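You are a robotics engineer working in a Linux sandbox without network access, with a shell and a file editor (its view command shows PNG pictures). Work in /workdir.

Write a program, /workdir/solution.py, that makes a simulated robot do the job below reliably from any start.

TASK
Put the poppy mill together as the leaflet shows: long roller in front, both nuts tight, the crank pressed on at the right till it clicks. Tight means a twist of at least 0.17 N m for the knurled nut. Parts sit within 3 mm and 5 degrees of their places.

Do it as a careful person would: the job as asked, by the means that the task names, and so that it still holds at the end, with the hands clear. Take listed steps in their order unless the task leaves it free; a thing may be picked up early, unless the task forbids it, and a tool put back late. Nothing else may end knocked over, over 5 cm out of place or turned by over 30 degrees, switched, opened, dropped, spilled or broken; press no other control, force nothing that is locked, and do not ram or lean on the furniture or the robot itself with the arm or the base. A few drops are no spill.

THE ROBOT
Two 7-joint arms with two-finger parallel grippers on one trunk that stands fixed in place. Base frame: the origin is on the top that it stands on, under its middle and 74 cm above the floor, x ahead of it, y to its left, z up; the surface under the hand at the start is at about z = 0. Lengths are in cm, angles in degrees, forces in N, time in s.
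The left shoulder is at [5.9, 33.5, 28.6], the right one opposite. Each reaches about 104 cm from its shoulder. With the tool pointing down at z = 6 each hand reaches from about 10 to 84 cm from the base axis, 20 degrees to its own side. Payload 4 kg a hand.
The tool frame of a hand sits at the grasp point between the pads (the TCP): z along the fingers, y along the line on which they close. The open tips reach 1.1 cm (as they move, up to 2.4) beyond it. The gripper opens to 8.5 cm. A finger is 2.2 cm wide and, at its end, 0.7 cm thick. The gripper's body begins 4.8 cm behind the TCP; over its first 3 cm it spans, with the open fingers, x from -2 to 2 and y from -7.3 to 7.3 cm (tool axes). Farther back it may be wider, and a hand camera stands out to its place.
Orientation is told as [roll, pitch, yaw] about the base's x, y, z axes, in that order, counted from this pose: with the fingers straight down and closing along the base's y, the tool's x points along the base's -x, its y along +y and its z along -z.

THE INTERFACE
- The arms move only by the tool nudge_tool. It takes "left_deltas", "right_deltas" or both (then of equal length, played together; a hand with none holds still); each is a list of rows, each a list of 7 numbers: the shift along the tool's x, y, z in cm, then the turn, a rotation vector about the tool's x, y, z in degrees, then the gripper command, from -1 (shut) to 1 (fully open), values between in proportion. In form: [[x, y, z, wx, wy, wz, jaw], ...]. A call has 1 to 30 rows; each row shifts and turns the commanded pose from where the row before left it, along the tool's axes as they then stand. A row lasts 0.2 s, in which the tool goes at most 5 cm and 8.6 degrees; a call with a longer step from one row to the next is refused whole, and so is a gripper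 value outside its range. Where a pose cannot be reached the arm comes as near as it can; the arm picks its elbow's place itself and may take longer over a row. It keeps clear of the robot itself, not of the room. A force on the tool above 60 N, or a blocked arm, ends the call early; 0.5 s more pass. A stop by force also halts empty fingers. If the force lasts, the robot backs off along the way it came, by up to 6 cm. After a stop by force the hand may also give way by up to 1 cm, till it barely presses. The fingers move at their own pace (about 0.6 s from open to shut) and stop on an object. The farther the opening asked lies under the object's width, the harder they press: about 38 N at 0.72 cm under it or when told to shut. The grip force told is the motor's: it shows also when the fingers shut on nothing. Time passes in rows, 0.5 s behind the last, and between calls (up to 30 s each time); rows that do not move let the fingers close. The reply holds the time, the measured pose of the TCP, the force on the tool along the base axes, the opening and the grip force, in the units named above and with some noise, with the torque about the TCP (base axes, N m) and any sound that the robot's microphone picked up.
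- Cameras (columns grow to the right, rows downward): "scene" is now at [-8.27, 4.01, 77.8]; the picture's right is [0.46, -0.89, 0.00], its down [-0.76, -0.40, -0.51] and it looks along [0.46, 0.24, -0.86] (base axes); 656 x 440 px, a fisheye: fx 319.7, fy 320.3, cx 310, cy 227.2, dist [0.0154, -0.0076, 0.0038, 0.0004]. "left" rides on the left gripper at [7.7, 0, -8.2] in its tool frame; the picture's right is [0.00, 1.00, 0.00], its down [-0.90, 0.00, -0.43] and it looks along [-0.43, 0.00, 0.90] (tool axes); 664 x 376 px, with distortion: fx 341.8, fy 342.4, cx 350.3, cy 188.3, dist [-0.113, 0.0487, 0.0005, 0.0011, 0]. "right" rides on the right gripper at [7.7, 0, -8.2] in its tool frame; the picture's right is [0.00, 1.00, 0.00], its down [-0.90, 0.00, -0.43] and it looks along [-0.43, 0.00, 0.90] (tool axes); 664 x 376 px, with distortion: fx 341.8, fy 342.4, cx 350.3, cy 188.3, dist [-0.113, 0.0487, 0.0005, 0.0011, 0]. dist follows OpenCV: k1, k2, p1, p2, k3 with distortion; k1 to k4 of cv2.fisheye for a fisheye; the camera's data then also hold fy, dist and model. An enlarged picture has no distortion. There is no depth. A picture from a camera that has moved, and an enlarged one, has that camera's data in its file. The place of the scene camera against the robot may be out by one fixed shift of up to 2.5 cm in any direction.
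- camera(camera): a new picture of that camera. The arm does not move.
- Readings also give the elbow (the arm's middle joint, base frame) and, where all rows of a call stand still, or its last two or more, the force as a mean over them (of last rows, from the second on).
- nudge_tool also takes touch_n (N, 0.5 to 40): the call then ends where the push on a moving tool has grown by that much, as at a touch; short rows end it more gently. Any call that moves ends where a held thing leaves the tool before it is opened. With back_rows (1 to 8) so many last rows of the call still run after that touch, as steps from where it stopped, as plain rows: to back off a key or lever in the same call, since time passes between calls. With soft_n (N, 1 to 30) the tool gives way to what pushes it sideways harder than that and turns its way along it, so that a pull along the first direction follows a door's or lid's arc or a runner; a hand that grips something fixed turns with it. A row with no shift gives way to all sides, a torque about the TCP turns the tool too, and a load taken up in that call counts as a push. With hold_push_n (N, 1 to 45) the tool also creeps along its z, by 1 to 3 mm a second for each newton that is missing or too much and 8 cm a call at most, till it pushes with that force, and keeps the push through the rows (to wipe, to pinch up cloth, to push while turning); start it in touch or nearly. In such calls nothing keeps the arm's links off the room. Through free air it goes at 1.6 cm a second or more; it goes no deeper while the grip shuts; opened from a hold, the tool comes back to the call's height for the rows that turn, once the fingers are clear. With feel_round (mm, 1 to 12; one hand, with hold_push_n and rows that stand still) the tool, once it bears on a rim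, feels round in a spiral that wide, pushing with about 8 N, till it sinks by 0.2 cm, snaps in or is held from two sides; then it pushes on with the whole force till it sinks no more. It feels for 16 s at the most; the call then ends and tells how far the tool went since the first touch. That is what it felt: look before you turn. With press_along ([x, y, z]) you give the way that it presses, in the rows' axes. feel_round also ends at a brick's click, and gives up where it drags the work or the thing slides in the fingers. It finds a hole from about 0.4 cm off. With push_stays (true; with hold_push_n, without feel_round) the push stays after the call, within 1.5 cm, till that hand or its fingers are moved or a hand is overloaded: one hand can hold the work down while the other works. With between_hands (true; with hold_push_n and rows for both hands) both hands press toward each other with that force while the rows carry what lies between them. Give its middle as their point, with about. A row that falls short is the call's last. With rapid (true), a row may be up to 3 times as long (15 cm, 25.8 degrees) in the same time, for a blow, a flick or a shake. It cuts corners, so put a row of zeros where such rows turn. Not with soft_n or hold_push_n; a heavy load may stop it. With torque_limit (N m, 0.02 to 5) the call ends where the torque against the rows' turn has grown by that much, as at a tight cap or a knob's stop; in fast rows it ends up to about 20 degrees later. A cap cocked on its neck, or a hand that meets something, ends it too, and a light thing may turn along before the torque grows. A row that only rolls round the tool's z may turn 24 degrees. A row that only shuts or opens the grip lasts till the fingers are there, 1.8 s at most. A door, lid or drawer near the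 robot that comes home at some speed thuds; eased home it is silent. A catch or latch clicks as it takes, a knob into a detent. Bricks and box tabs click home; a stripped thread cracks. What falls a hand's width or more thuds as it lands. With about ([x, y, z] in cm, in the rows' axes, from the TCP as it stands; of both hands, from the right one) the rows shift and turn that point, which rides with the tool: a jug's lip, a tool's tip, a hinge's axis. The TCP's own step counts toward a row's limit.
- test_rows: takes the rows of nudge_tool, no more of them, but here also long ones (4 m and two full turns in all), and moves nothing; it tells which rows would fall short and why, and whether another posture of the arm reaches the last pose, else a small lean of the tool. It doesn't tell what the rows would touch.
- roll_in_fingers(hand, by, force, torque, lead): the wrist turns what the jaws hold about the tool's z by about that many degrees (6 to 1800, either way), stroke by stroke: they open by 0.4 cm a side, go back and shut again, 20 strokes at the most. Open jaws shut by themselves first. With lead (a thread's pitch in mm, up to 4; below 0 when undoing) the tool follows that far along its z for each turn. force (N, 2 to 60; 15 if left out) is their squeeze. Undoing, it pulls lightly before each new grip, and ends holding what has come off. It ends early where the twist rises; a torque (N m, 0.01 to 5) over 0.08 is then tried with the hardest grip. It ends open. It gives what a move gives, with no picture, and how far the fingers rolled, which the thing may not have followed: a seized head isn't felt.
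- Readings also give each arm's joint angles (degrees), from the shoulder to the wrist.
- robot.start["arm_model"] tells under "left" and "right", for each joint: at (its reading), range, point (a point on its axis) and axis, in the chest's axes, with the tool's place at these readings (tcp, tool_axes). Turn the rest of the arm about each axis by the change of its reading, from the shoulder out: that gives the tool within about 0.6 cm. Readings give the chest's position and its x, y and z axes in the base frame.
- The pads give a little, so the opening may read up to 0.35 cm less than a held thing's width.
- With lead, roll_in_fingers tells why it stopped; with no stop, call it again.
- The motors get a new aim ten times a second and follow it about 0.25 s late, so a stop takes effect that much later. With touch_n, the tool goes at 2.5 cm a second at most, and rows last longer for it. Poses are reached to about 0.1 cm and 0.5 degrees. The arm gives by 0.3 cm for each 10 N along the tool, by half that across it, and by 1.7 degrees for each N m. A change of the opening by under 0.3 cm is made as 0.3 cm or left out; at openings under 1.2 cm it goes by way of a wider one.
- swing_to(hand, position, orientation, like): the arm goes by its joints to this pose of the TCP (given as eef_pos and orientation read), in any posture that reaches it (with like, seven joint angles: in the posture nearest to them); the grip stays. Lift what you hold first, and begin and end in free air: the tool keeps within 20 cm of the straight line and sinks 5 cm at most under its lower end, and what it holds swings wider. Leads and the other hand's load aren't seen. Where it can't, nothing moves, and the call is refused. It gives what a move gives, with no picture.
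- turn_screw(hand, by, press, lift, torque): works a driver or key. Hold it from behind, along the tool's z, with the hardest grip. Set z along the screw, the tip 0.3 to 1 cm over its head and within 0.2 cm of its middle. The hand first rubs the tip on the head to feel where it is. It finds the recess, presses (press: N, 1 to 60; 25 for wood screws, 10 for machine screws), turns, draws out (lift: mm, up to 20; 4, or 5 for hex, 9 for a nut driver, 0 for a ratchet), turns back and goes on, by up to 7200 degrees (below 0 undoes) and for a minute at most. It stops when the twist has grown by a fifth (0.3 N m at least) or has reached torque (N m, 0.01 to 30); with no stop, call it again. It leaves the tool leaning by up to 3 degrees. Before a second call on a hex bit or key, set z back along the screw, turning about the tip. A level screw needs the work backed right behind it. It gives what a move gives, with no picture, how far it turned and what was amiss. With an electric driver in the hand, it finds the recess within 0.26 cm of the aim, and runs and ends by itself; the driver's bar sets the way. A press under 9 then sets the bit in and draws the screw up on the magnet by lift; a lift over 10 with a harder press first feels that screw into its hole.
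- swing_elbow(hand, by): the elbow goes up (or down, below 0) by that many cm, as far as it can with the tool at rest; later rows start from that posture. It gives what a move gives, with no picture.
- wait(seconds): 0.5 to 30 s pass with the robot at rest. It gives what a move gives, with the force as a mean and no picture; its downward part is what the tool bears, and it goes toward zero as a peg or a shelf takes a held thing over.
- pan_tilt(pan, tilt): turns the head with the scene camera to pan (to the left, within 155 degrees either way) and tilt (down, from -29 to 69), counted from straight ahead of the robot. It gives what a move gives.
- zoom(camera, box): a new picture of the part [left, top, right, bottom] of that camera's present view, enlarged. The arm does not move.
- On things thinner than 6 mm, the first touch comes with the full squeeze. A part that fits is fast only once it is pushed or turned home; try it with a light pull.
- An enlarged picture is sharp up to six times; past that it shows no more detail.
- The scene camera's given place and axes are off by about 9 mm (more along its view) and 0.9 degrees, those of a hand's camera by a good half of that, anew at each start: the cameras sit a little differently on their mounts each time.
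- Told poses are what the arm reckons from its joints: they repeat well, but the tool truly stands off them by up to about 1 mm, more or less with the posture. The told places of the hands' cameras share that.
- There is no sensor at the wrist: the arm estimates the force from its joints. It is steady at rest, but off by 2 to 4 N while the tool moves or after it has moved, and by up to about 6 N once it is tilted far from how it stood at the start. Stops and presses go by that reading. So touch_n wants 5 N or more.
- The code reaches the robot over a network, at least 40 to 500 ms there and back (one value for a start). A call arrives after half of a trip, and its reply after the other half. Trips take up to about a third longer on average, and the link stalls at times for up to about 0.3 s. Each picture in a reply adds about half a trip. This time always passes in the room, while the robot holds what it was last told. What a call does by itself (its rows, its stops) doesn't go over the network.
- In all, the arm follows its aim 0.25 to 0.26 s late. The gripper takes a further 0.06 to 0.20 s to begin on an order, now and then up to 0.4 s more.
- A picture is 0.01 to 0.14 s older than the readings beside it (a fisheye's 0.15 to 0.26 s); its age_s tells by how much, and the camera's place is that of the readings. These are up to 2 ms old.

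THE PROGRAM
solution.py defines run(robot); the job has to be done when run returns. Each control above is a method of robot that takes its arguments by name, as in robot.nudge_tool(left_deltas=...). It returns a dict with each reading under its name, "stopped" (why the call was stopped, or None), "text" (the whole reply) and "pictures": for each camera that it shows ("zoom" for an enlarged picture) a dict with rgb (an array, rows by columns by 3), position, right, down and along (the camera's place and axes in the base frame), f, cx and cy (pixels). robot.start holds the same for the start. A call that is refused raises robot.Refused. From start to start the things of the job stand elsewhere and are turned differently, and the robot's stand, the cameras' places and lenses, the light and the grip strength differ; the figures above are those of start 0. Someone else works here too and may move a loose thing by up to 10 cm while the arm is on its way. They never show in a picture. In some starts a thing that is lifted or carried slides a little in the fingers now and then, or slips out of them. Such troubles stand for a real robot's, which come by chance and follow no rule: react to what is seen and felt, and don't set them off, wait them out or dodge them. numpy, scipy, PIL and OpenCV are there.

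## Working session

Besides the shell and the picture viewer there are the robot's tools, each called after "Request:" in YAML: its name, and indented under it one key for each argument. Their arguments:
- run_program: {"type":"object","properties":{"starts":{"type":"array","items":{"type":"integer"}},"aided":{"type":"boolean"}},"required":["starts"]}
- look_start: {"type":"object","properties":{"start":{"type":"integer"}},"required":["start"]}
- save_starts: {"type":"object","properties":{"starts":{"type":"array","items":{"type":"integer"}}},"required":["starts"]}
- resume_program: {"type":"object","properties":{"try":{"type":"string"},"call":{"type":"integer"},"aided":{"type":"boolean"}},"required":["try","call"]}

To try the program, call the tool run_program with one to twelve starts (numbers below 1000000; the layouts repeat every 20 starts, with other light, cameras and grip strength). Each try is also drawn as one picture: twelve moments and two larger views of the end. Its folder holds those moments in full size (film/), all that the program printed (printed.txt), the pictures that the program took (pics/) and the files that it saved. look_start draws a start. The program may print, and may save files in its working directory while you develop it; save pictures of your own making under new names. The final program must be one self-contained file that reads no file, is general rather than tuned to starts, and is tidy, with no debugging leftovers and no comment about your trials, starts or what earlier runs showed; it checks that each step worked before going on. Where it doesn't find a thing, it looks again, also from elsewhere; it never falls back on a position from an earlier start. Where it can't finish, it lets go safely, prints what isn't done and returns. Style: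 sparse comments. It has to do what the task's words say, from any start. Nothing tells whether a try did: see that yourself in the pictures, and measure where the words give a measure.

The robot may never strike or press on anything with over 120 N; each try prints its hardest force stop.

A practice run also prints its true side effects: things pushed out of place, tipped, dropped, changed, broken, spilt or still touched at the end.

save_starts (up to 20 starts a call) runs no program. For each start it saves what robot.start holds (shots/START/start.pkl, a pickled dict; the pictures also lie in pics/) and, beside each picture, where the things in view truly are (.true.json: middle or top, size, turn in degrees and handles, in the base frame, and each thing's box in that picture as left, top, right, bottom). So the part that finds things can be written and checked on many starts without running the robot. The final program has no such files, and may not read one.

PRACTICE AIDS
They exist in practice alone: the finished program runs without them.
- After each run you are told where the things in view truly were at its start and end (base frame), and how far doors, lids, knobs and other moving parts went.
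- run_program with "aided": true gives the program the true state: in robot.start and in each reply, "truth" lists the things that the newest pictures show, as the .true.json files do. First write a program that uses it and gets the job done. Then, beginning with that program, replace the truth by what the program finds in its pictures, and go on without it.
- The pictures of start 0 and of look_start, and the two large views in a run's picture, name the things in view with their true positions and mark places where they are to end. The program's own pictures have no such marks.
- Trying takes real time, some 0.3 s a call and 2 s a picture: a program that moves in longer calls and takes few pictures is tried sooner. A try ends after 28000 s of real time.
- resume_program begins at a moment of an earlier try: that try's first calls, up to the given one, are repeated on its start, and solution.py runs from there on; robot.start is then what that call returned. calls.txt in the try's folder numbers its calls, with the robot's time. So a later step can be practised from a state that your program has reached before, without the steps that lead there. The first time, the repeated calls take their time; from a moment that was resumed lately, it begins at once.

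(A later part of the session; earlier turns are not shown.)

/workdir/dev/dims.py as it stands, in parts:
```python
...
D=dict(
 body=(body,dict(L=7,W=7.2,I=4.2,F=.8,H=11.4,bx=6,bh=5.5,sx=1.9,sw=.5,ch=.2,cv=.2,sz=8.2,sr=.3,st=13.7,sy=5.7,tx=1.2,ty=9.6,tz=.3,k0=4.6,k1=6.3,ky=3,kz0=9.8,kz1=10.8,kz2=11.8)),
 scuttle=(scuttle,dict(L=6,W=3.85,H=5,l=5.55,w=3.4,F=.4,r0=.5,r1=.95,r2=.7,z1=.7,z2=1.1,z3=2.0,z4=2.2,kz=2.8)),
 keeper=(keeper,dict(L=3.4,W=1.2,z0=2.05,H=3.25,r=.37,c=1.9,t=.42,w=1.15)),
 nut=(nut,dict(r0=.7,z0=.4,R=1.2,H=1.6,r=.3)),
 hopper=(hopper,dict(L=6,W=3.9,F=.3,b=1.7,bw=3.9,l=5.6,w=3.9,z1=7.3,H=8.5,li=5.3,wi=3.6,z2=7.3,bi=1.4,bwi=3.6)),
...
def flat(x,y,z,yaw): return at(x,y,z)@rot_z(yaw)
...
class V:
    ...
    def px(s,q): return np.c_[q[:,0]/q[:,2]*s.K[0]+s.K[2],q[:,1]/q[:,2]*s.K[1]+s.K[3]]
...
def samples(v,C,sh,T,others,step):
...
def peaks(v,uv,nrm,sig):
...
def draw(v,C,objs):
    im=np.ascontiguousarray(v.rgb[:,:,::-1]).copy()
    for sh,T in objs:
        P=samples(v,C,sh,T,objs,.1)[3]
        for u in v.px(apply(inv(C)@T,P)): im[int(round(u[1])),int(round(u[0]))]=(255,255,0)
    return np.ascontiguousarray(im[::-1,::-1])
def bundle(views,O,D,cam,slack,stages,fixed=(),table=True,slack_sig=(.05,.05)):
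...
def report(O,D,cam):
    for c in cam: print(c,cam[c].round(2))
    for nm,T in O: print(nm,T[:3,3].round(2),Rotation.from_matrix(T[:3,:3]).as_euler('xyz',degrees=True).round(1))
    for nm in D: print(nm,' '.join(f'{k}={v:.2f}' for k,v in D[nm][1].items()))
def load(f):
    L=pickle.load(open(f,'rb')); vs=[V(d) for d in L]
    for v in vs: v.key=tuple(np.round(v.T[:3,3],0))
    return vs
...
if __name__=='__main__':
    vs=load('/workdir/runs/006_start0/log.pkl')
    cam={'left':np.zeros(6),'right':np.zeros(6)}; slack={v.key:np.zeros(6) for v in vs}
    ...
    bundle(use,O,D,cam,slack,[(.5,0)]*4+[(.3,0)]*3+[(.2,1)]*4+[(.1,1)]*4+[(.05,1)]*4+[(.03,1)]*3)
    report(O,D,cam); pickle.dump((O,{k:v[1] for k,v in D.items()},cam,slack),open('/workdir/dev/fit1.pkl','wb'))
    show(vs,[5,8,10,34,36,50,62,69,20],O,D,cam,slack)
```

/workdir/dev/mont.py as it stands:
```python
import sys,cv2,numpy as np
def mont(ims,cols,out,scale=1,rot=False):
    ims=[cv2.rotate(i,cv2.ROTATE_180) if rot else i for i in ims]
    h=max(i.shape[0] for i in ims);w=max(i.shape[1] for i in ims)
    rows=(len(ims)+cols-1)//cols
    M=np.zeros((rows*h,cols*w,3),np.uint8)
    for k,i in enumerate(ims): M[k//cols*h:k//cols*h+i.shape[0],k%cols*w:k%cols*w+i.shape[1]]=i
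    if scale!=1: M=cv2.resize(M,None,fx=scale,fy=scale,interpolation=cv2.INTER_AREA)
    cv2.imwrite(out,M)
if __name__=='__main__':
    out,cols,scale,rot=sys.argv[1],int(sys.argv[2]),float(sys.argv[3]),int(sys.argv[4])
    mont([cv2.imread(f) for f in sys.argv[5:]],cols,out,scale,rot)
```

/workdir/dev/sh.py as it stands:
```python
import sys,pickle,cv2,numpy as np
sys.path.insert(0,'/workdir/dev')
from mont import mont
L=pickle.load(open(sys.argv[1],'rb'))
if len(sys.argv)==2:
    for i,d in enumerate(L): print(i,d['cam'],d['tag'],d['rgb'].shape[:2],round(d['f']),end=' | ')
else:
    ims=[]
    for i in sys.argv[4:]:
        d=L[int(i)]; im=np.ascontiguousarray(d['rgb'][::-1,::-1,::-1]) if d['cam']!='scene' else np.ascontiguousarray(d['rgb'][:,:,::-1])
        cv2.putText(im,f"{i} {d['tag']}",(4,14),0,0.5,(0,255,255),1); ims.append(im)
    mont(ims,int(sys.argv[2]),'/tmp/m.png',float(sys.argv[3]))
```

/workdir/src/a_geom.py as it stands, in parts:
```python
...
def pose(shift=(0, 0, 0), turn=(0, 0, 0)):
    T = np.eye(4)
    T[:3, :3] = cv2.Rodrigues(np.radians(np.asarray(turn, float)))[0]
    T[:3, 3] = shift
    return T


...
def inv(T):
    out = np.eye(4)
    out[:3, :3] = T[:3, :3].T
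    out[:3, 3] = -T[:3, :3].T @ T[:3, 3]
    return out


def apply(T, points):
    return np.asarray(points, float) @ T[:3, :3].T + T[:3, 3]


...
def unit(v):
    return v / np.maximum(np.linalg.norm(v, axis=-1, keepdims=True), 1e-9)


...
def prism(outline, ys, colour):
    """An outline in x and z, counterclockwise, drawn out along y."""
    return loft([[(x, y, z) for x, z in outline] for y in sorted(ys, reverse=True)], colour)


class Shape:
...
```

Request:
run_program:
  starts: [0]

```text
start 0: the program ran to its end; ended at 52 s after 50 calls; force stops 0; side effects: none; picture: runs/007_start0/film.png
truly, at the start (base frame, cm): meal scuttle middle [21.8, 5.5, 2.5], turned -119.0 degrees; long roller middle [22.6, -11.0, 2.8], turned 31.0 degrees; short roller middle [15.8, -13.5, 2.8], turned 31.0 degrees; axle keeper middle [39.7, 40.9, 1.6], turned 66.0 degrees; axle keeper middle [30.0, 18.5, 1.6], turned 6.0 degrees; seed hopper middle [60.6, 8.2, 4.3], turned 101.0 degrees; hopper cover middle [35.5, -21.4, 1.8], turned -171.0 degrees; knurled nut middle [41.7, 20.8, 0.8], turned -78.0 degrees; knurled nut middle [43.4, 27.5, 0.8], turned 173.0 degrees; mill crank middle [24.9, -29.5, 1.1], turned -75.0 degrees; leaflet middle [66.0, -32.7, 13.3], turned -87.0 degrees; roller rest middle [18.9, -11.6, 1.6], turned -59.0 degrees
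truly, at the end (base frame, cm): meal scuttle middle [21.8, 5.5, 2.5], turned -119.0 degrees; long roller middle [22.6, -11.0, 2.8], turned 31.0 degrees; short roller middle [15.8, -13.5, 2.8], turned 31.0 degrees; axle keeper middle [39.7, 40.9, 1.6], turned 66.0 degrees; axle keeper middle [30.0, 18.5, 1.6], turned 6.0 degrees; seed hopper middle [60.6, 8.2, 4.3], turned 101.0 degrees; hopper cover middle [35.5, -21.4, 1.8], turned -171.0 degrees; knurled nut middle [41.7, 20.8, 0.8], turned -78.0 degrees; knurled nut middle [43.4, 27.5, 0.8], turned 173.0 degrees; mill crank middle [24.9, -29.5, 1.1], turned -75.0 degrees
0.02 t=6.7 pos=[44.99, -8.05, 22.03] ori=[0.0, 0.0, 0.1] F=[0.1, 0.7, 0.7] M=[-0.21, -0.04, -0.02] op=8.53 gf=0.0 stop=None 0.52
0.05 t=7.5 pos=[44.87, -8.0, 22.01] ori=[0.0, 0.0, 0.1] F=[0.9, 0.1, 0.9] M=[-0.1, 0.07, -0.07] op=8.53 gf=0.0 stop=None 0.48
0.05 t=8.2 pos=[44.88, -8.02, 22.02] ori=[0.0, 0.0, 0.1] F=[0.9, 0.3, 1.0] M=[-0.13, 0.07, -0.06] op=8.53 gf=0.0 stop=None 0.47
-0.1 t=9.0 pos=[45.0, -8.06, 22.04] ori=[0.0, 0.0, 0.1] F=[1.0, -0.1, 0.4] M=[-0.07, 0.12, -0.09] op=8.53 gf=0.1 stop=None 0.46
0 t=9.7 pos=[45.0, -8.05, 22.02] ori=[0.0, 0.0, 0.1] F=[0.9, 0.0, 0.5] M=[-0.08, 0.11, -0.07] op=8.53 gf=0.0 stop=None 0.46
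0 t=10.5 pos=[45.0, -8.05, 22.03] ori=[0.0, 0.0, 0.1] F=[0.9, 0.0, 0.5] M=[-0.09, 0.13, -0.07] op=8.53 gf=0.0 stop=None 0.5
1 t=15.6 pos=[49.98, 37.94, 13.97] ori=[0.0, 0.0, 0.1] F=[-2.8, -0.6, -0.3] M=[-0.05, -0.28, -0.06] op=8.53 gf=0.0 stop=None
0.5 t=17.2 pos=[49.98, 37.94, 13.96] ori=[0.0, 0.0, 0.1] F=[-2.7, -0.5, -0.4] M=[-0.06, -0.29, -0.08] op=6.45 gf=0.0 stop=None
0 t=18.3 pos=[49.98, 37.94, 13.95] ori=[0.0, 0.0, -0.4] F=[-2.3, -1.2, -0.7] M=[0.05, -0.21, -0.12] op=4.24 gf=0.1 stop=None
-0.45 t=19.5 pos=[49.98, 37.93, 13.95] ori=[0.0, 0.0, -0.4] F=[-2.3, -1.2, -0.5] M=[0.05, -0.22, -0.12] op=2.31 gf=0.1 stop=None
-1 t=20.8 pos=[49.98, 37.93, 13.94] ori=[0.0, 0.0, -0.4] F=[-2.1, -1.2, -0.7] M=[0.05, -0.2, -0.12] op=0.0 gf=28.4 stop=None
clock: 52.2
left_eef_pos: [44.78, 21.93, 29.9]
left_orientation: [0.2, 0.1, -76.3]
left_ft_force: [-2.8, 1.1, 0.4]
left_mean force: [-2.78, 1.06, 0.4]
left_moment: [-0.27, -0.39, 0.04]
left_opening: 2.35
left_finger_force: 0.0
left_joint angles: [-22.8, 66.4, -120.4, 90.8, 63.0, 117.3, 175.2]
left_elbow: [40.7, 49.3, 46.0]
right_eef_pos: [45.0, -4.92, 52.31]
right_orientation: [-0.1, -39.5, 90.0]
right_ft_force: [-0.3, -2.2, -1.6]
right_mean force: [-0.26, -2.22, -1.6]
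right_moment: [0.19, -0.02, -0.18]
right_opening: 8.53
right_finger_force: 0.1
right_joint angles: [9.8, 12.6, -3.0, 65.4, -37.7, 91.3, -107.3]
right_elbow: [15.1, -32.01, 69.7]
left joints allow a turn about the tool's z of: [0.0, -360.0]
chest position: [-0.0, 0.0, 28.58]
chest axes: [[1.0, 0.0, 0.0], [0.0, 1.0, 0.0], [0.0, 0.0, 1.0]]
head pan, tilt: [27.4, 59.1]
left hand would fall short: row 1, 2 (row 1: joint 6, 7 at its end (1 is at the shoulder); short by 0.1 cm and 90.0 degrees; another posture of the arm reaches the last pose) dict_keys(['stopped', 'text', 'left hand would fall short', 'pictures']) 0.14626812934875488
```

Request:
save_starts:
  starts: [31,51,20,21]

```text
shots/31: start.pkl, pics/000_scene.true.json, pics/000_right.true.json, pics/000_left.true.json
shots/51: start.pkl, pics/000_scene.true.json, pics/000_right.true.json, pics/000_left.true.json
shots/20: start.pkl, pics/000_scene.true.json, pics/000_right.true.json, pics/000_left.true.json
shots/21: start.pkl, pics/000_scene.true.json, pics/000_right.true.json, pics/000_left.true.json
```

```bash
cd /workdir; head -4 runs/007_start0/printed.txt; python3 - <<'E'
import pickle,json
for s in (11,31,51,0,20):
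    d=pickle.load(open(f'shots/{s}/start.pkl','rb'))
    print(s,d['left_eef_pos'],d['right_eef_pos'],d['left_joint angles'],d['right_joint angles'],d['head pan, tilt'],d['chest position'],[ (c,p['rgb'].shape,p['f'],p['cx']) for c,p in d['pictures'].items()], d['pictures']['left']['position']-d['left_eef_pos'],d['pictures']['left']['along'])
    print('  ',[t['centre'] for t in json.load(open(f'shots/{s}/pics/000_scene.true.json'))['things']][:4], d['arm_model']['left']['point'][0])
E
python3 dev/sh.py runs/007_start0/log.pkl;  python3 dev/sh.py runs/007_start0/log.pkl 3 0.8 0 1 5 7 9 16 10 13 14
```

```text
0.02 t=5.2 pos=[44.99, -8.05, 22.03] ori=[0.0, 0.0, 0.1] F=[0.1, 0.6, 0.8] M=[-0.22, -0.06, -0.03] op=8.53 gf=0.0 stop=None 0.46
0.02 t=5.9 pos=[44.99, -8.05, 22.04] ori=[0.0, 0.0, 0.1] F=[0.2, 0.6, 0.9] M=[-0.2, -0.03, -0.03] op=8.53 gf=0.1 stop=None 0.84
0.02 t=6.7 pos=[44.99, -8.05, 22.03] ori=[0.0, 0.0, 0.1] F=[0.1, 0.7, 0.7] M=[-0.21, -0.04, -0.02] op=8.53 gf=0.0 stop=None 0.52
0.05 t=7.5 pos=[44.87, -8.0, 22.01] ori=[0.0, 0.0, 0.1] F=[0.9, 0.1, 0.9] M=[-0.1, 0.07, -0.07] op=8.53 gf=0.0 stop=None 0.48
11 [36.78, 7.71, 39.04] [46.6, -27.98, 34.09] [26.3, 12.3, -16.9, 77.8, 3.6, 90.3, 137.3] [-38.5, 28.9, -73.7, 83.2, 27.6, 88.1, 145.8] [-11.0, 48.2] [-0.01, -0.0, 28.57] [('scene', (440, 656, 3), 319.7, 310.0), ('right', (376, 664, 3), 341.8, 350.3), ('left', (376, 664, 3), 341.8, 350.3)] [-7.73  0.09  8.03] [ 0.4321 -0.0014 -0.9018]
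   [[50.3, -12.3, 2.5], [68.8, -14.8, 2.8], [69.7, -22.0, 2.8], [27.5, -16.0, 1.6]] [6.0, 33.0, -12.83]
31 [35.23, 13.29, 37.24] [39.37, -23.77, 36.46] [11.2, 6.6, -25.8, 88.1, 2.9, 85.9, 143.0] [-45.1, 27.1, -92.3, 89.5, 27.2, 91.5, 133.2] [21.4, 39.3] [-0.01, 0.0, 28.57] [('scene', (440, 656, 3), 319.7, 310.0), ('right', (376, 664, 3), 341.8, 350.3), ('left', (376, 664, 3), 341.8, 350.3)] [-7.64  0.02  8.09] [ 4.306e-01 -1.000e-04 -9.026e-01]
   [[50.3, -12.3, 2.5], [68.8, -14.7, 2.8], [69.7, -22.0, 2.8], [27.5, -16.0, 1.6]] [6.0, 33.0, -12.83]
51 [34.72, 14.41, 39.25] [32.49, -18.95, 40.52] [14.9, 4.5, -19.6, 86.4, 1.5, 89.3, 145.6] [26.6, -1.9, -1.0, 90.4, 0.0, 91.5, 152.3] [12.8, 50.8] [-0.01, -0.01, 28.59] [('scene', (440, 656, 3), 319.7, 310.0), ('right', (376, 664, 3), 341.8, 350.3), ('left', (376, 664, 3), 341.8, 350.3)] [-7.68  0.04  8.04] [ 0.4298 -0.001  -0.9029]
   [[50.3, -12.3, 2.5], [68.8, -14.8, 2.8], [69.7, -22.0, 2.8], [27.5, -16.0, 1.6]] [6.0, 33.0, -12.83]
0 [42.37, 17.83, 35.35] [44.88, -9.96, 31.49] [-14.6, 17.3, -50.8, 84.0, 13.4, 85.0, 143.9] [14.1, 21.8, -24.4, 80.0, 9.0, 80.1, 141.5] [27.4, 59.1] [-0.0, 0.0, 28.58] [('scene', (440, 656, 3), 319.7, 310.0), ('right', (376, 664, 3), 341.8, 350.3), ('left', (376, 664, 3), 341.8, 350.3)] [-7.69 -0.05  8.05] [ 4.294e-01  5.000e-04 -9.031e-01]
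   [[21.8, 5.5, 2.5], [22.6, -11.0, 2.8], [15.8, -13.5, 2.8], [39.7, 40.9, 1.6]] [6.0, 33.0, -12.83]
20 [40.8, 21.2, 32.77] [42.51, -17.55, 33.97] [-12.9, 11.3, -38.3, 92.7, 7.1, 78.5, 153.7] [-8.0, 15.7, -40.9, 86.1, 10.3, 82.0, 146.8] [7.2, 61.8] [-0.02, -0.0, 28.59] [('scene', (440, 656, 3), 319.7, 310.0), ('right', (376, 664, 3), 341.8, 350.3), ('left', (376, 664, 3), 341.8, 350.3)] [-7.63 -0.01  8.05] [ 0.4311  0.0013 -0.9023]
   [[21.8, 5.5, 2.5], [22.6, -11.0, 2.8], [15.8, -13.5, 2.8], [39.7, 40.9, 1.6]] [6.0, 33.0, -12.83]
0 left fing 1 (376, 664) 342 | 1 left fing 1 (377, 664) 444 | 2 left fing 0.5 (376, 664) 342 | 3 left fing 0.5 (377, 664) 444 | 4 left fing 0 (376, 664) 342 | 5 left fing 0 (377, 664) 444 | 6 left fing -0.45 (376, 664) 342 | 7 left fing -0.45 (377, 664) 444 | 8 left fing -1 (376, 664) 342 | 9 left fing -1 (377, 664) 444 | 10 right grip 0 1 (377, 664) 460 | 11 right grip 0 -0.45 (377, 664) 460 | 12 right grip 45 1 (377, 664) 460 | 13 right grip 45 -0.45 (377, 664) 460 | 14 right grip 90 1 (377, 664) 460 | 15 right grip 90 -0.45 (377, 664) 460 | 16 right grip full (376, 664) 342 | 
```

View /tmp/m.png

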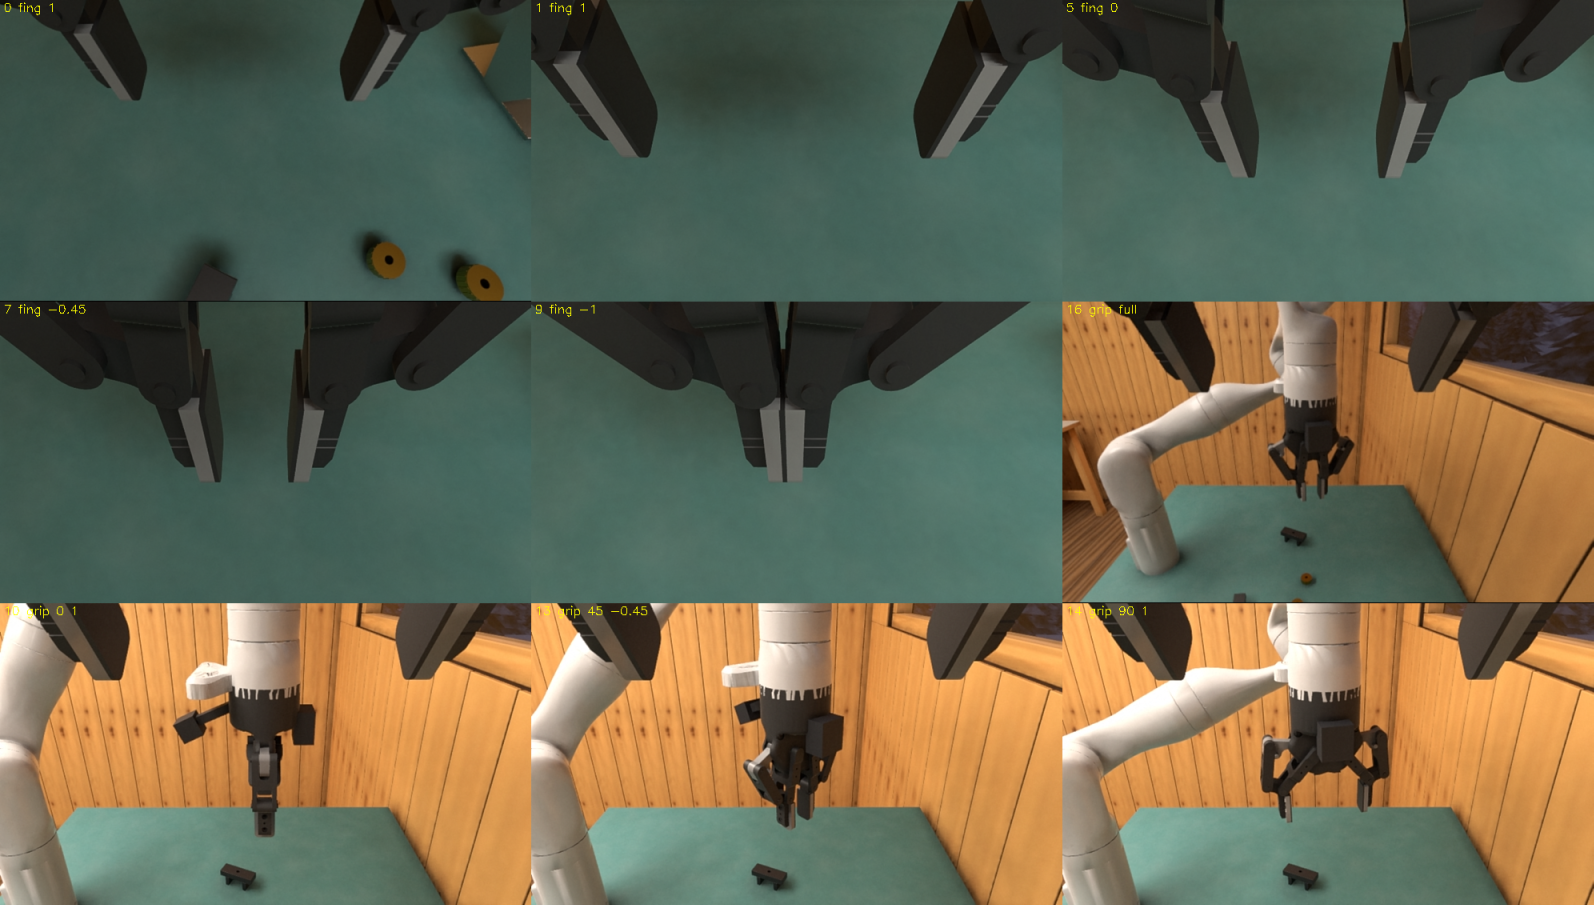

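```bash
cd /workdir/dev; cat > g1.py <<'E'
from dims import *
vs=load('/workdir/runs/007_start0/log.pkl')
O,dd,cam,_=pickle.load(open('fit1.pkl','rb'))
ims=[]
for i,ax in ((10,0),(14,1),(15,1)):
    v=vs[i]; C=v.T@pose(cam['right'][:3],cam['right'][3:]); p,R=v.d['other']; T=np.eye(4); T[:3,:3]=R; T[:3,3]=p
    im=cv2.resize(v.rgb[:,:,::-1],None,fx=3,fy=3,interpolation=cv2.INTER_CUBIC); im=(255*(im/255.)**.6).astype(np.uint8)
    im=np.ascontiguousarray(im[::-1,::-1]); h,w=im.shape[:2]
    for a in range(-10,11,2):
        for z in range(-22,5,2):
            P=np.zeros(3);P[ax]=a;P[2]=z
            u=v.px(apply(inv(C)@T,[P]))[0]*3+1; u=(int(w-1-u[0]),int(h-1-u[1]))
            cv2.circle(im,u,2,(0,255,255) if a and z else (0,0,255),-1)
            if a==-10: cv2.putText(im,str(z),u,0,.5,(255,0,0),1)
            if z==4: cv2.putText(im,str(a),u,0,.5,(255,0,0),1)
    ims.append(im[:950,680:1340])
cv2.imwrite('/tmp/m.png',np.hstack(ims))
# pad corners in the tool frame, on the plane x=1.1
v=vs[7]; im=cv2.resize(v.rgb[::-1,::-1,::-1][:260,100:560],None,fx=3,fy=3,interpolation=cv2.INTER_CUBIC)
v=vs[1]; im2=cv2.resize(v.rgb[::-1,::-1,::-1][:260,:230],None,fx=3,fy=3,interpolation=cv2.INTER_CUBIC)
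cv2.imwrite('/tmp/m2.png',(255*(np.hstack([im2,im])/255.)**.6).astype(np.uint8))
E
python3 g1.py
```

```text
(no output)
```

View /tmp/m.png

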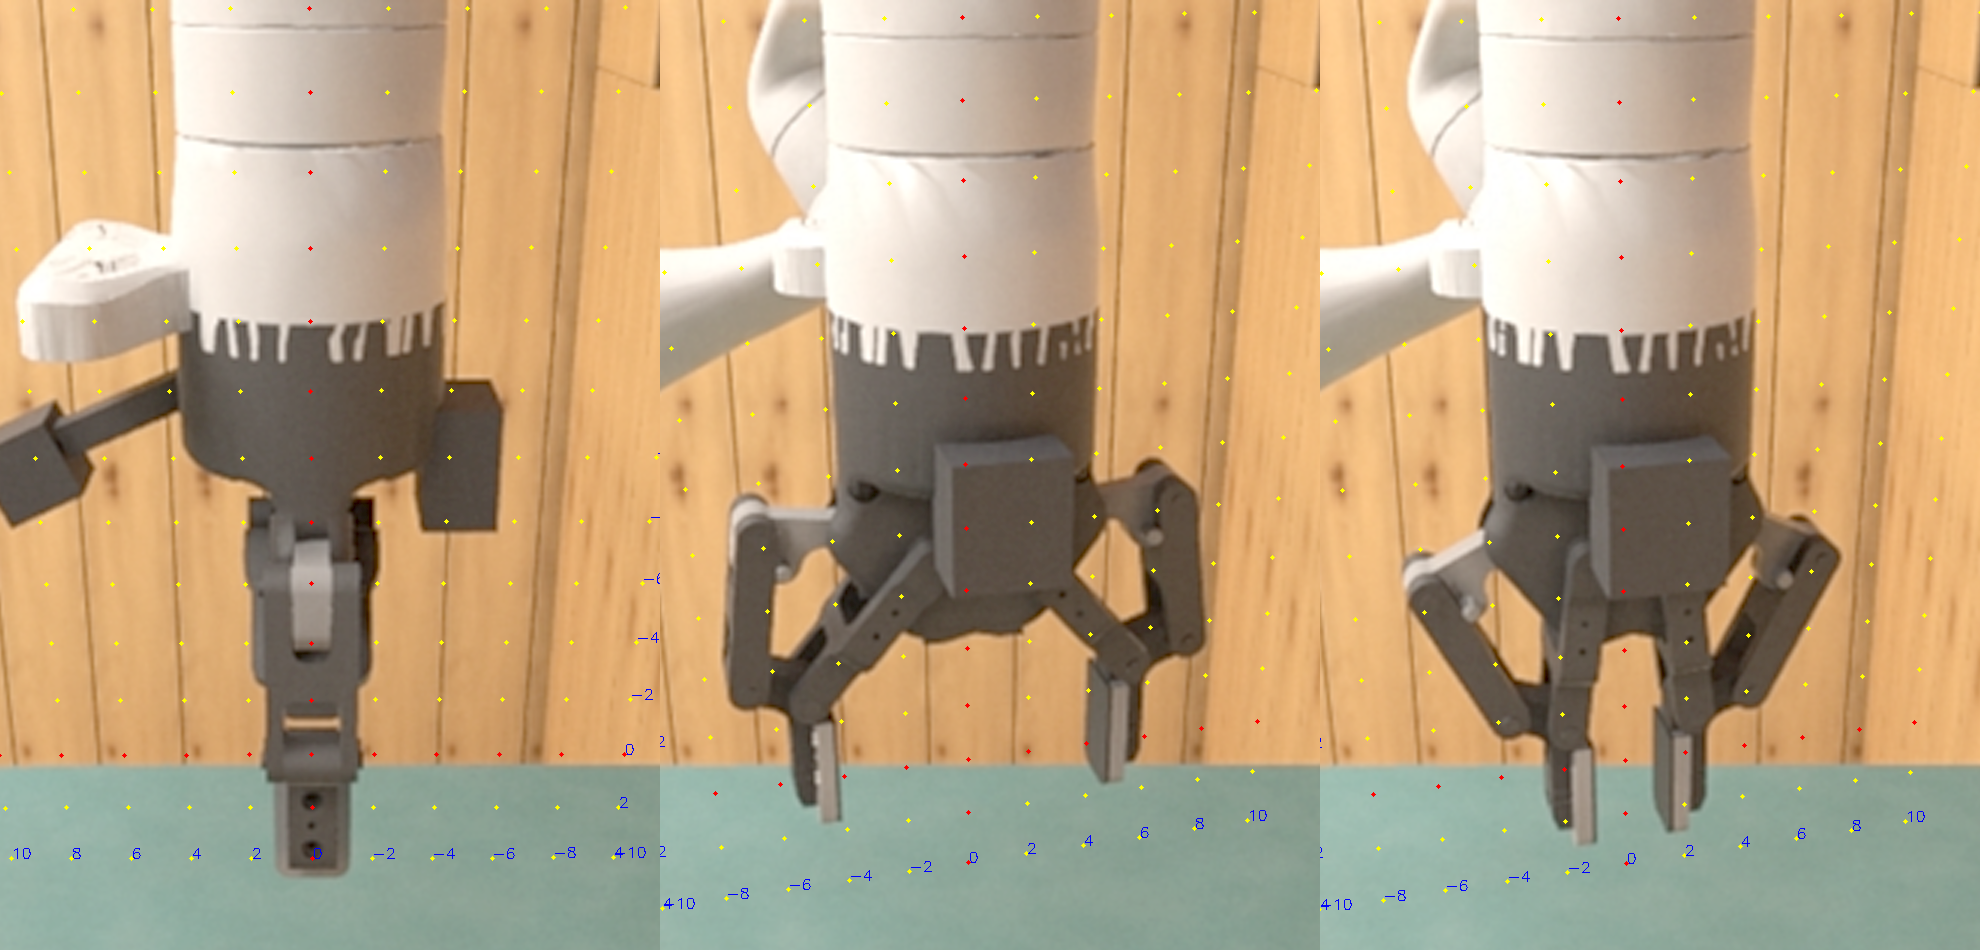

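View /tmp/m2.png

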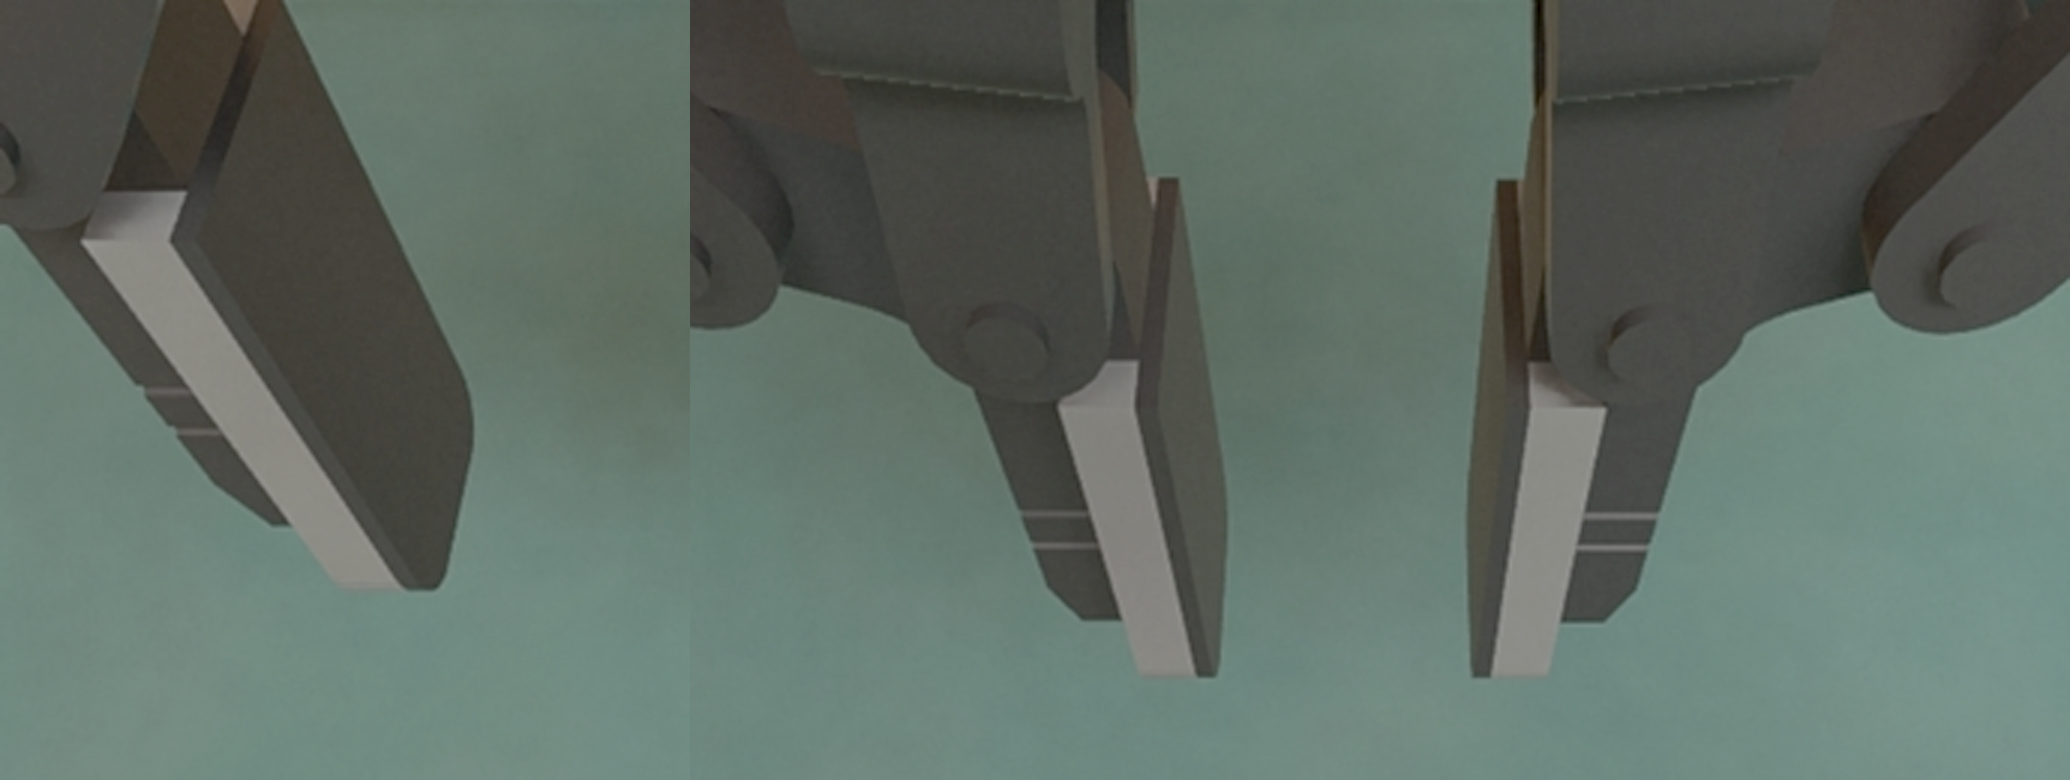

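```bash
cd /workdir/dev; cat > g2.py <<'E'
from dims import *
from scipy.optimize import least_squares
vs=load('/workdir/runs/006_start0/log.pkl')
O,dd,cam,slack=pickle.load(open('fit1.pkl','rb'))
for k in D: D[k][1].update(dd[k])
D['body'][1].update(ch=.15,cv=.15,sr=.3,sw=.47); D['long'][1].update(D['short'][1]); D['long'][1].update(e2=9,r=.4); D['short'][1].update(r=.4)
D['hopper'][1].update(li=5.3,z2=7.3); D['rest'][1].update(sw=.5,ch=.15); D['crank'][1].update(z1=.55,L=7.6)
for i,(nm,T) in enumerate(O):
    if nm in('long','short'): O[i]=(nm,flat(T[0,3],T[1,3],2.82,31.1))
use=[v for i,v in enumerate(vs) if i not in (3,65) and (v.d['zoom'] is not None)]
bundle(use,O,D,cam,slack,[(.04,1)]*5+[(.02,1)]*5,fixed={('long','r'),('short','r'),('body','sr')})
report(O,D,cam); pickle.dump((O,{k:v[1] for k,v in D.items()},cam,slack),open('/workdir/dev/fit2.pkl','wb'))
print('slack',np.array(list(slack.values())).std(0).round(3))
vs=load('/workdir/runs/007_start0/log.pkl')
def pad(p,w,tip):
    X,t1,t2,Ln,r,bx,t3,bz=p
    o=[(-X,tip-Ln),(X,tip-Ln),(X,tip-r),(X-.3*r,tip-.3*r),(X-r,tip),(r-X,tip),(.3*r-X,tip-.3*r),(-X,tip-r)]
    s=[]
    for y in (1,-1):
        s+=[prism(o,(y*w/2,y*(w/2+t1)),'black'),prism(o,(y*(w/2+t1),y*(w/2+t2)),'steel')]
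    return s
ids=[1,3,5,7]
x=np.r_[1.1,.13,.62,3.75,.3,.75,1.3,.3, [vs[i].d['open'] for i in ids], 1.1,1.85,2.25,2.45, 0,0,0,0,0,0]
sg=np.r_[.001,.05,.05,.1,.1,.1,.1,.1,[.1]*4,[.2]*4,.2,.2,.2,.05,.05,.05]; x0=x.copy()
def MM(v,x):
    p,R=v.d['tcp']; T=np.eye(4); T[:3,:3]=R; T[:3,3]=p
    return inv(v.T@pose(cam['left'][:3],cam['left'][3:])@pose(x[-6:-3],x[-3:]))@T
for sig in (4,4,3,2,2,1.5,1.2,1.2,1.2):
    obs=[]
    for k,i in enumerate(ids):
        v=vs[i]; sh=Shape(pad(x[:8],x[8+k],x[12+k])); M=MM(v,x)
        a,b,t,P=samples(v,np.eye(4),sh,M,[(sh,M)],.05); ok=P[:,2]>x[12+k]-3.7+(P[:,0]<1)*1.2; a,b,t,P=a[ok],b[ok],t[ok],P[ok]
        uv=v.px(apply(M,P)); nrm=unit(v.px(apply(M,P+.01*unit(sh.verts[b]-sh.verts[a])))-uv)[:,::-1]*[1,-1]
        pos,w=peaks(v,uv,nrm,sig); w=w*np.exp(-.5*(pos/sig)**2); W=w.sum(1); r=(w*pos).sum(1)/(W+1e-9)
        obs.append((v,k,a,b,t,uv+nrm*r[:,None],nrm,np.sqrt(W/(W+.1))))
    def res(x):
        out=[(x-x0)/sg]
        for v,k,a,b,t,tg,nrm,w in obs:
            Vv=np.vstack([r.reshape(-1,3) for r,_ in pad(x[:8],x[8+k],x[12+k])]); P=Vv[a]*(1-t[:,None])+Vv[b]*t[:,None]
            out.append(np.sum((v.px(apply(MM(v,x),P))-tg)*nrm,1)*w/2)
        return np.concatenate(out)
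    s=least_squares(res,x); x=s.x
print(x.round(3),x0[8:12],s.fun.std()*2)
from mont import mont
mont([draw(vs[i],np.eye(4),[(Shape(pad(x[:8],x[8+k],x[12+k])),MM(vs[i],x))])[:230] for k,i in enumerate(ids)],2,'/tmp/m.png',1.3)
E
python3 g2.py | grep -v rms
```

```text
left [-0.33  0.25  0.07  0.4  -0.1  -0.12]
right [-0.1  -0.33  0.22 -0.29  0.11  0.13]
body [3.976e+01 1.000e-02 1.000e-02] [0.  0.  0.1]
scuttle [2.27e+01 4.91e+00 1.00e-02] [  0.    0.  -29.2]
keeper [3.963e+01 4.083e+01 1.000e-02] [ -0.   -0.  155.5]
keeper [2.996e+01 1.845e+01 1.000e-02] [ 0.  -0.  96.2]
nut [4.163e+01 2.075e+01 1.000e-02] [0. 0. 0.]
nut [4.338e+01 2.749e+01 1.000e-02] [ 0.   0.  -0.1]
hopper [6.056e+01 8.210e+00 1.000e-02] [ 0.  -0.  11.3]
cover [ 3.554e+01 -2.144e+01  1.000e-02] [ -0.    0.  -80.6]
crank [ 26.83 -25.53   1.03] [ 87.4   1.5 -74.5]
long [21.89 -9.79  2.75] [ 0.1  1.  31.1]
short [ 15.72 -13.5    2.74] [-0.1  1.  31.2]
rest [ 1.887e+01 -1.163e+01  1.000e-02] [-0.  -0.  31.2]
body L=6.79 W=6.99 I=4.00 F=1.14 H=12.16 bx=5.61 bh=6.51 sx=1.86 sw=0.45 ch=0.19 cv=0.21 sz=9.17 sr=0.30 st=14.04 sy=5.70 tx=1.15 ty=9.16 tz=0.27 k0=4.46 k1=6.16 ky=2.84 kz0=10.38 kz1=11.53 kz2=12.42
scuttle L=5.93 W=3.76 H=4.89 l=5.51 w=3.41 F=0.42 r0=0.56 r1=0.95 r2=0.77 z1=0.76 z2=1.14 z3=2.13 z4=2.21 kz=2.77
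keeper L=3.37 W=1.19 z0=2.04 H=3.20 r=0.35 c=1.86 t=0.39 w=1.19
nut r0=0.59 z0=0.41 R=1.25 H=1.52 r=0.33
hopper L=5.92 W=3.88 F=0.39 b=1.56 bw=3.88 l=5.59 w=3.88 z1=7.28 H=8.43 li=5.29 wi=3.58 z2=7.25 bi=1.27 bwi=3.56
cover L=5.80 W=4.11 z0=0.79 z1=1.23 r0=0.81 R=1.09 z2=1.94 z3=3.15 r1=0.80 H=3.47
crank rb=0.42 R=1.08 H=2.19 a0=0.89 L=7.54 w=0.78 z0=0.03 z1=0.53 r0=0.58 r=0.99 r1=0.66 h1=1.51 h2=5.53 h3=5.79 c=6.69
long R=1.80 c=0.16 L=3.89 r=0.40 e1=6.18 e2=9.00
short R=1.80 c=0.13 L=3.90 r=0.40 e1=6.17 e2=6.20
rest L=6.20 W=5.60 I=4.20 F=0.46 H=3.13 sx=3.60 sw=0.45 ch=0.20 sz=2.69
slack [0.016 0.017 0.013 0.012 0.012 0.008]
[ 1.101e+00  6.000e-03  4.580e-01  3.749e+00  7.790e-01  7.500e-01
  1.300e+00  3.000e-01  7.720e+00  5.868e+00  3.939e+00  2.293e+00
  1.025e+00  1.692e+00  2.097e+00  2.191e+00  8.200e-02  4.620e-01
  9.440e-01  5.700e-02  4.700e-02 -1.290e-01] [8.53 6.45 4.24 2.31] 0.8516534095337559
```

View /tmp/m.png

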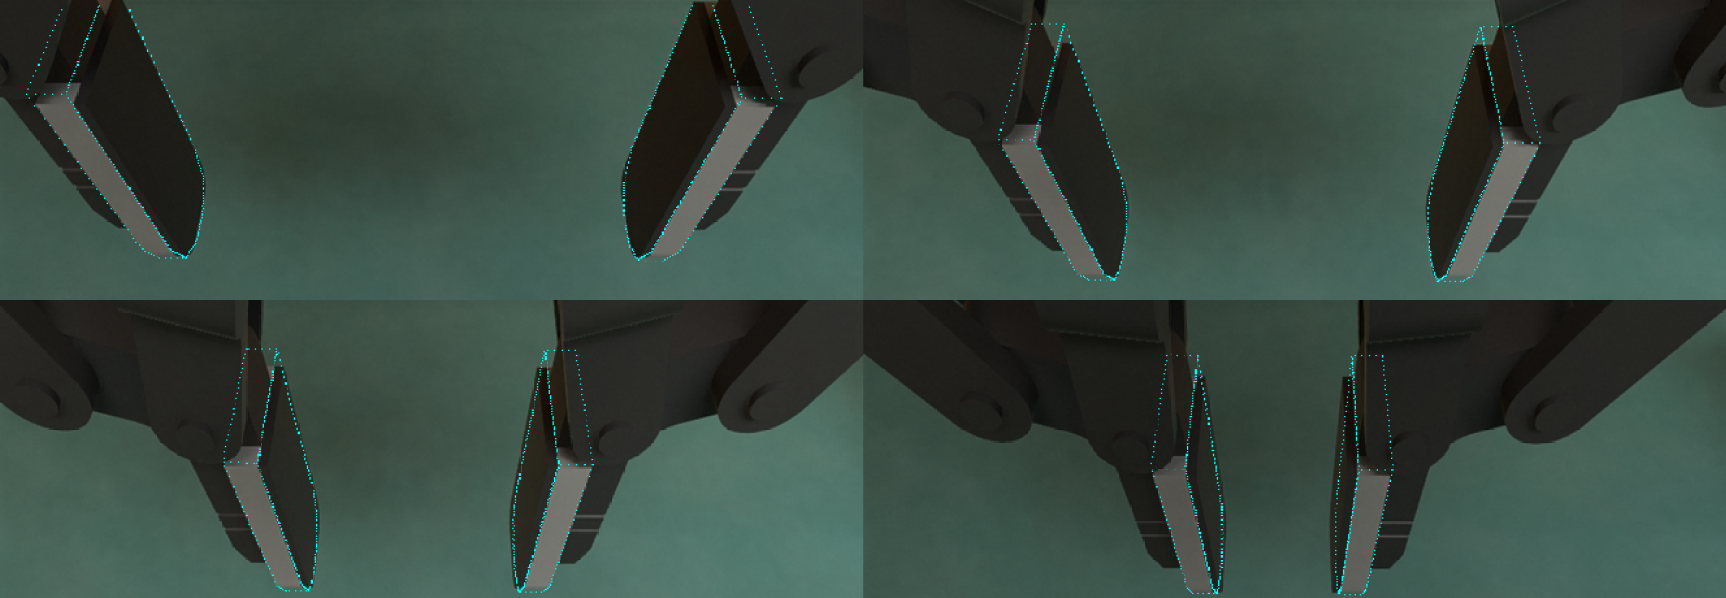

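```bash
cd /workdir/dev; cat > g3.py <<'E'
from dims import *
O,dd,cam,slack=pickle.load(open('fit2.pkl','rb'))
vs=load('/workdir/runs/007_start0/log.pkl')
def bp(v,u,w,X):
    p,R=v.d['tcp']; T=np.eye(4); T[:3,:3]=R; T[:3,3]=p
    C=inv(T)@v.T@pose(cam['left'][:3],cam['left'][3:]); h,W=v.rgb.shape[:2]
    u=W-1-(u-1/3); w=h-1-(w-1/3)
    d=C[:3,:3]@[(u-v.K[2])/v.K[0],(w-v.K[3])/v.K[1],1]; t=(X-C[0,3])/d[0]
    return (C[:3,3]+t*d).round(2),C[:3,3].round(2)
for u,w,X in [(1060,405,1.1),(1135,405,1.1),(1157,405,1.1),(1137,676,1.1),(1195,676,1.1),(1217,676,1.1),(1530,407,1.1),(1605,407,1.1),(1492,676,1.1),(1550,676,1.1),(1472,676,1.1),(1178,180,-1.1),(1497,181,-1.1),(1020,512,.75),(1085,620,.75),(1047,585,.75),(1660,514,.75)]:
    print(u,w,*bp(vs[7],(u-690)/3+100,w/3,X))
for u,w,X in [(83,238,1.1),(172,240,1.1),(192,240,1.1),(335,587,1.1),(403,589,1.1),(432,589,1.1),(473,415,-1.1),(145,388,.75)]:
    print(u,w,*bp(vs[1],u/3,w/3,X))
E
python3 g3.py
```

```text
1060 405 [ 1.1   1.77 -1.23] [ 7.46 -0.36 -8.08]
1135 405 [ 1.1   1.27 -1.24] [ 7.46 -0.36 -8.08]
1157 405 [ 1.1   1.12 -1.24] [ 7.46 -0.36 -8.08]
1137 676 [1.1  1.81 2.17] [ 7.46 -0.36 -8.08]
1195 676 [1.1  1.29 2.17] [ 7.46 -0.36 -8.08]
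1217 676 [1.1  1.09 2.17] [ 7.46 -0.36 -8.08]
1530 407 [ 1.1  -1.37 -1.23] [ 7.46 -0.36 -8.08]
1605 407 [ 1.1  -1.87 -1.23] [ 7.46 -0.36 -8.08]
1492 676 [ 1.1  -1.38  2.15] [ 7.46 -0.36 -8.08]
1550 676 [ 1.1  -1.9   2.15] [ 7.46 -0.36 -8.08]
1472 676 [ 1.1  -1.2   2.15] [ 7.46 -0.36 -8.08]
1178 180 [-1.1   1.13 -1.2 ] [ 7.46 -0.36 -8.08]
1497 181 [-1.1  -1.23 -1.2 ] [ 7.46 -0.36 -8.08]
1020 512 [0.75 2.45 0.32] [ 7.46 -0.36 -8.08]
1085 620 [0.75 2.24 1.8 ] [ 7.46 -0.36 -8.08]
1047 585 [0.75 2.46 1.28] [ 7.46 -0.36 -8.08]
1660 514 [ 0.75 -2.57  0.32] [ 7.46 -0.36 -8.08]
83 238 [ 1.1   4.85 -2.57] [ 7.46 -0.38 -8.08]
172 240 [ 1.1   4.34 -2.56] [ 7.46 -0.38 -8.08]
192 240 [ 1.1   4.22 -2.56] [ 7.46 -0.38 -8.08]
335 587 [1.1  4.9  0.83] [ 7.46 -0.38 -8.08]
403 589 [1.1  4.36 0.85] [ 7.46 -0.38 -8.08]
432 589 [1.1  4.13 0.85] [ 7.46 -0.38 -8.08]
473 415 [-1.1   4.3   1.27] [ 7.46 -0.38 -8.08]
145 388 [ 0.75  5.47 -1.01] [ 7.46 -0.38 -8.08]
```

```bash
cd /workdir/dev; python3 - <<'E'
s=open('g2.py').read()
s=s[:s.index("vs=load('/workdir/runs/006")]+"O,dd,cam,slack=pickle.load(open('fit2.pkl','rb'))\n"+s[s.index("vs=load('/workdir/runs/007"):]
s=s.replace("1.1,.13,.62,3.75,.3,","1.1,.16,.68,3.72,.45,").replace("1.1,1.85,2.25,2.45, 0,0,0","1.15,1.85,2.3,2.49, -.05,0,0").replace("[.1]*4,[.2]*4,.2,.2,.2","[.03]*4,[.1]*4,.05,.02,.02").replace("(4,4,3,2,2,","(3,2,2,1.5,")
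s=s.replace("ok=P[:,2]>x[12+k]-3.7+(P[:,0]<1)*1.2","ok=(P[:,0]>1.09)|(P[:,2]>x[12+k]-2.5)")
s=s.replace("print(x.round(3)","np.set_printoptions(suppress=True);print(x.round(3)")
open('g4.py','w').write(s)
E
python3 g4.py
```

```text
[ 1.1    0.153  0.667  3.742  0.444  0.75   1.3    0.3    8.549  6.45
  4.244  2.337  1.187  1.879  2.323  2.496  0.038  0.001 -0.003 -0.023
  0.048 -0.123] [8.53 6.45 4.24 2.31] 0.36269929247753635
```

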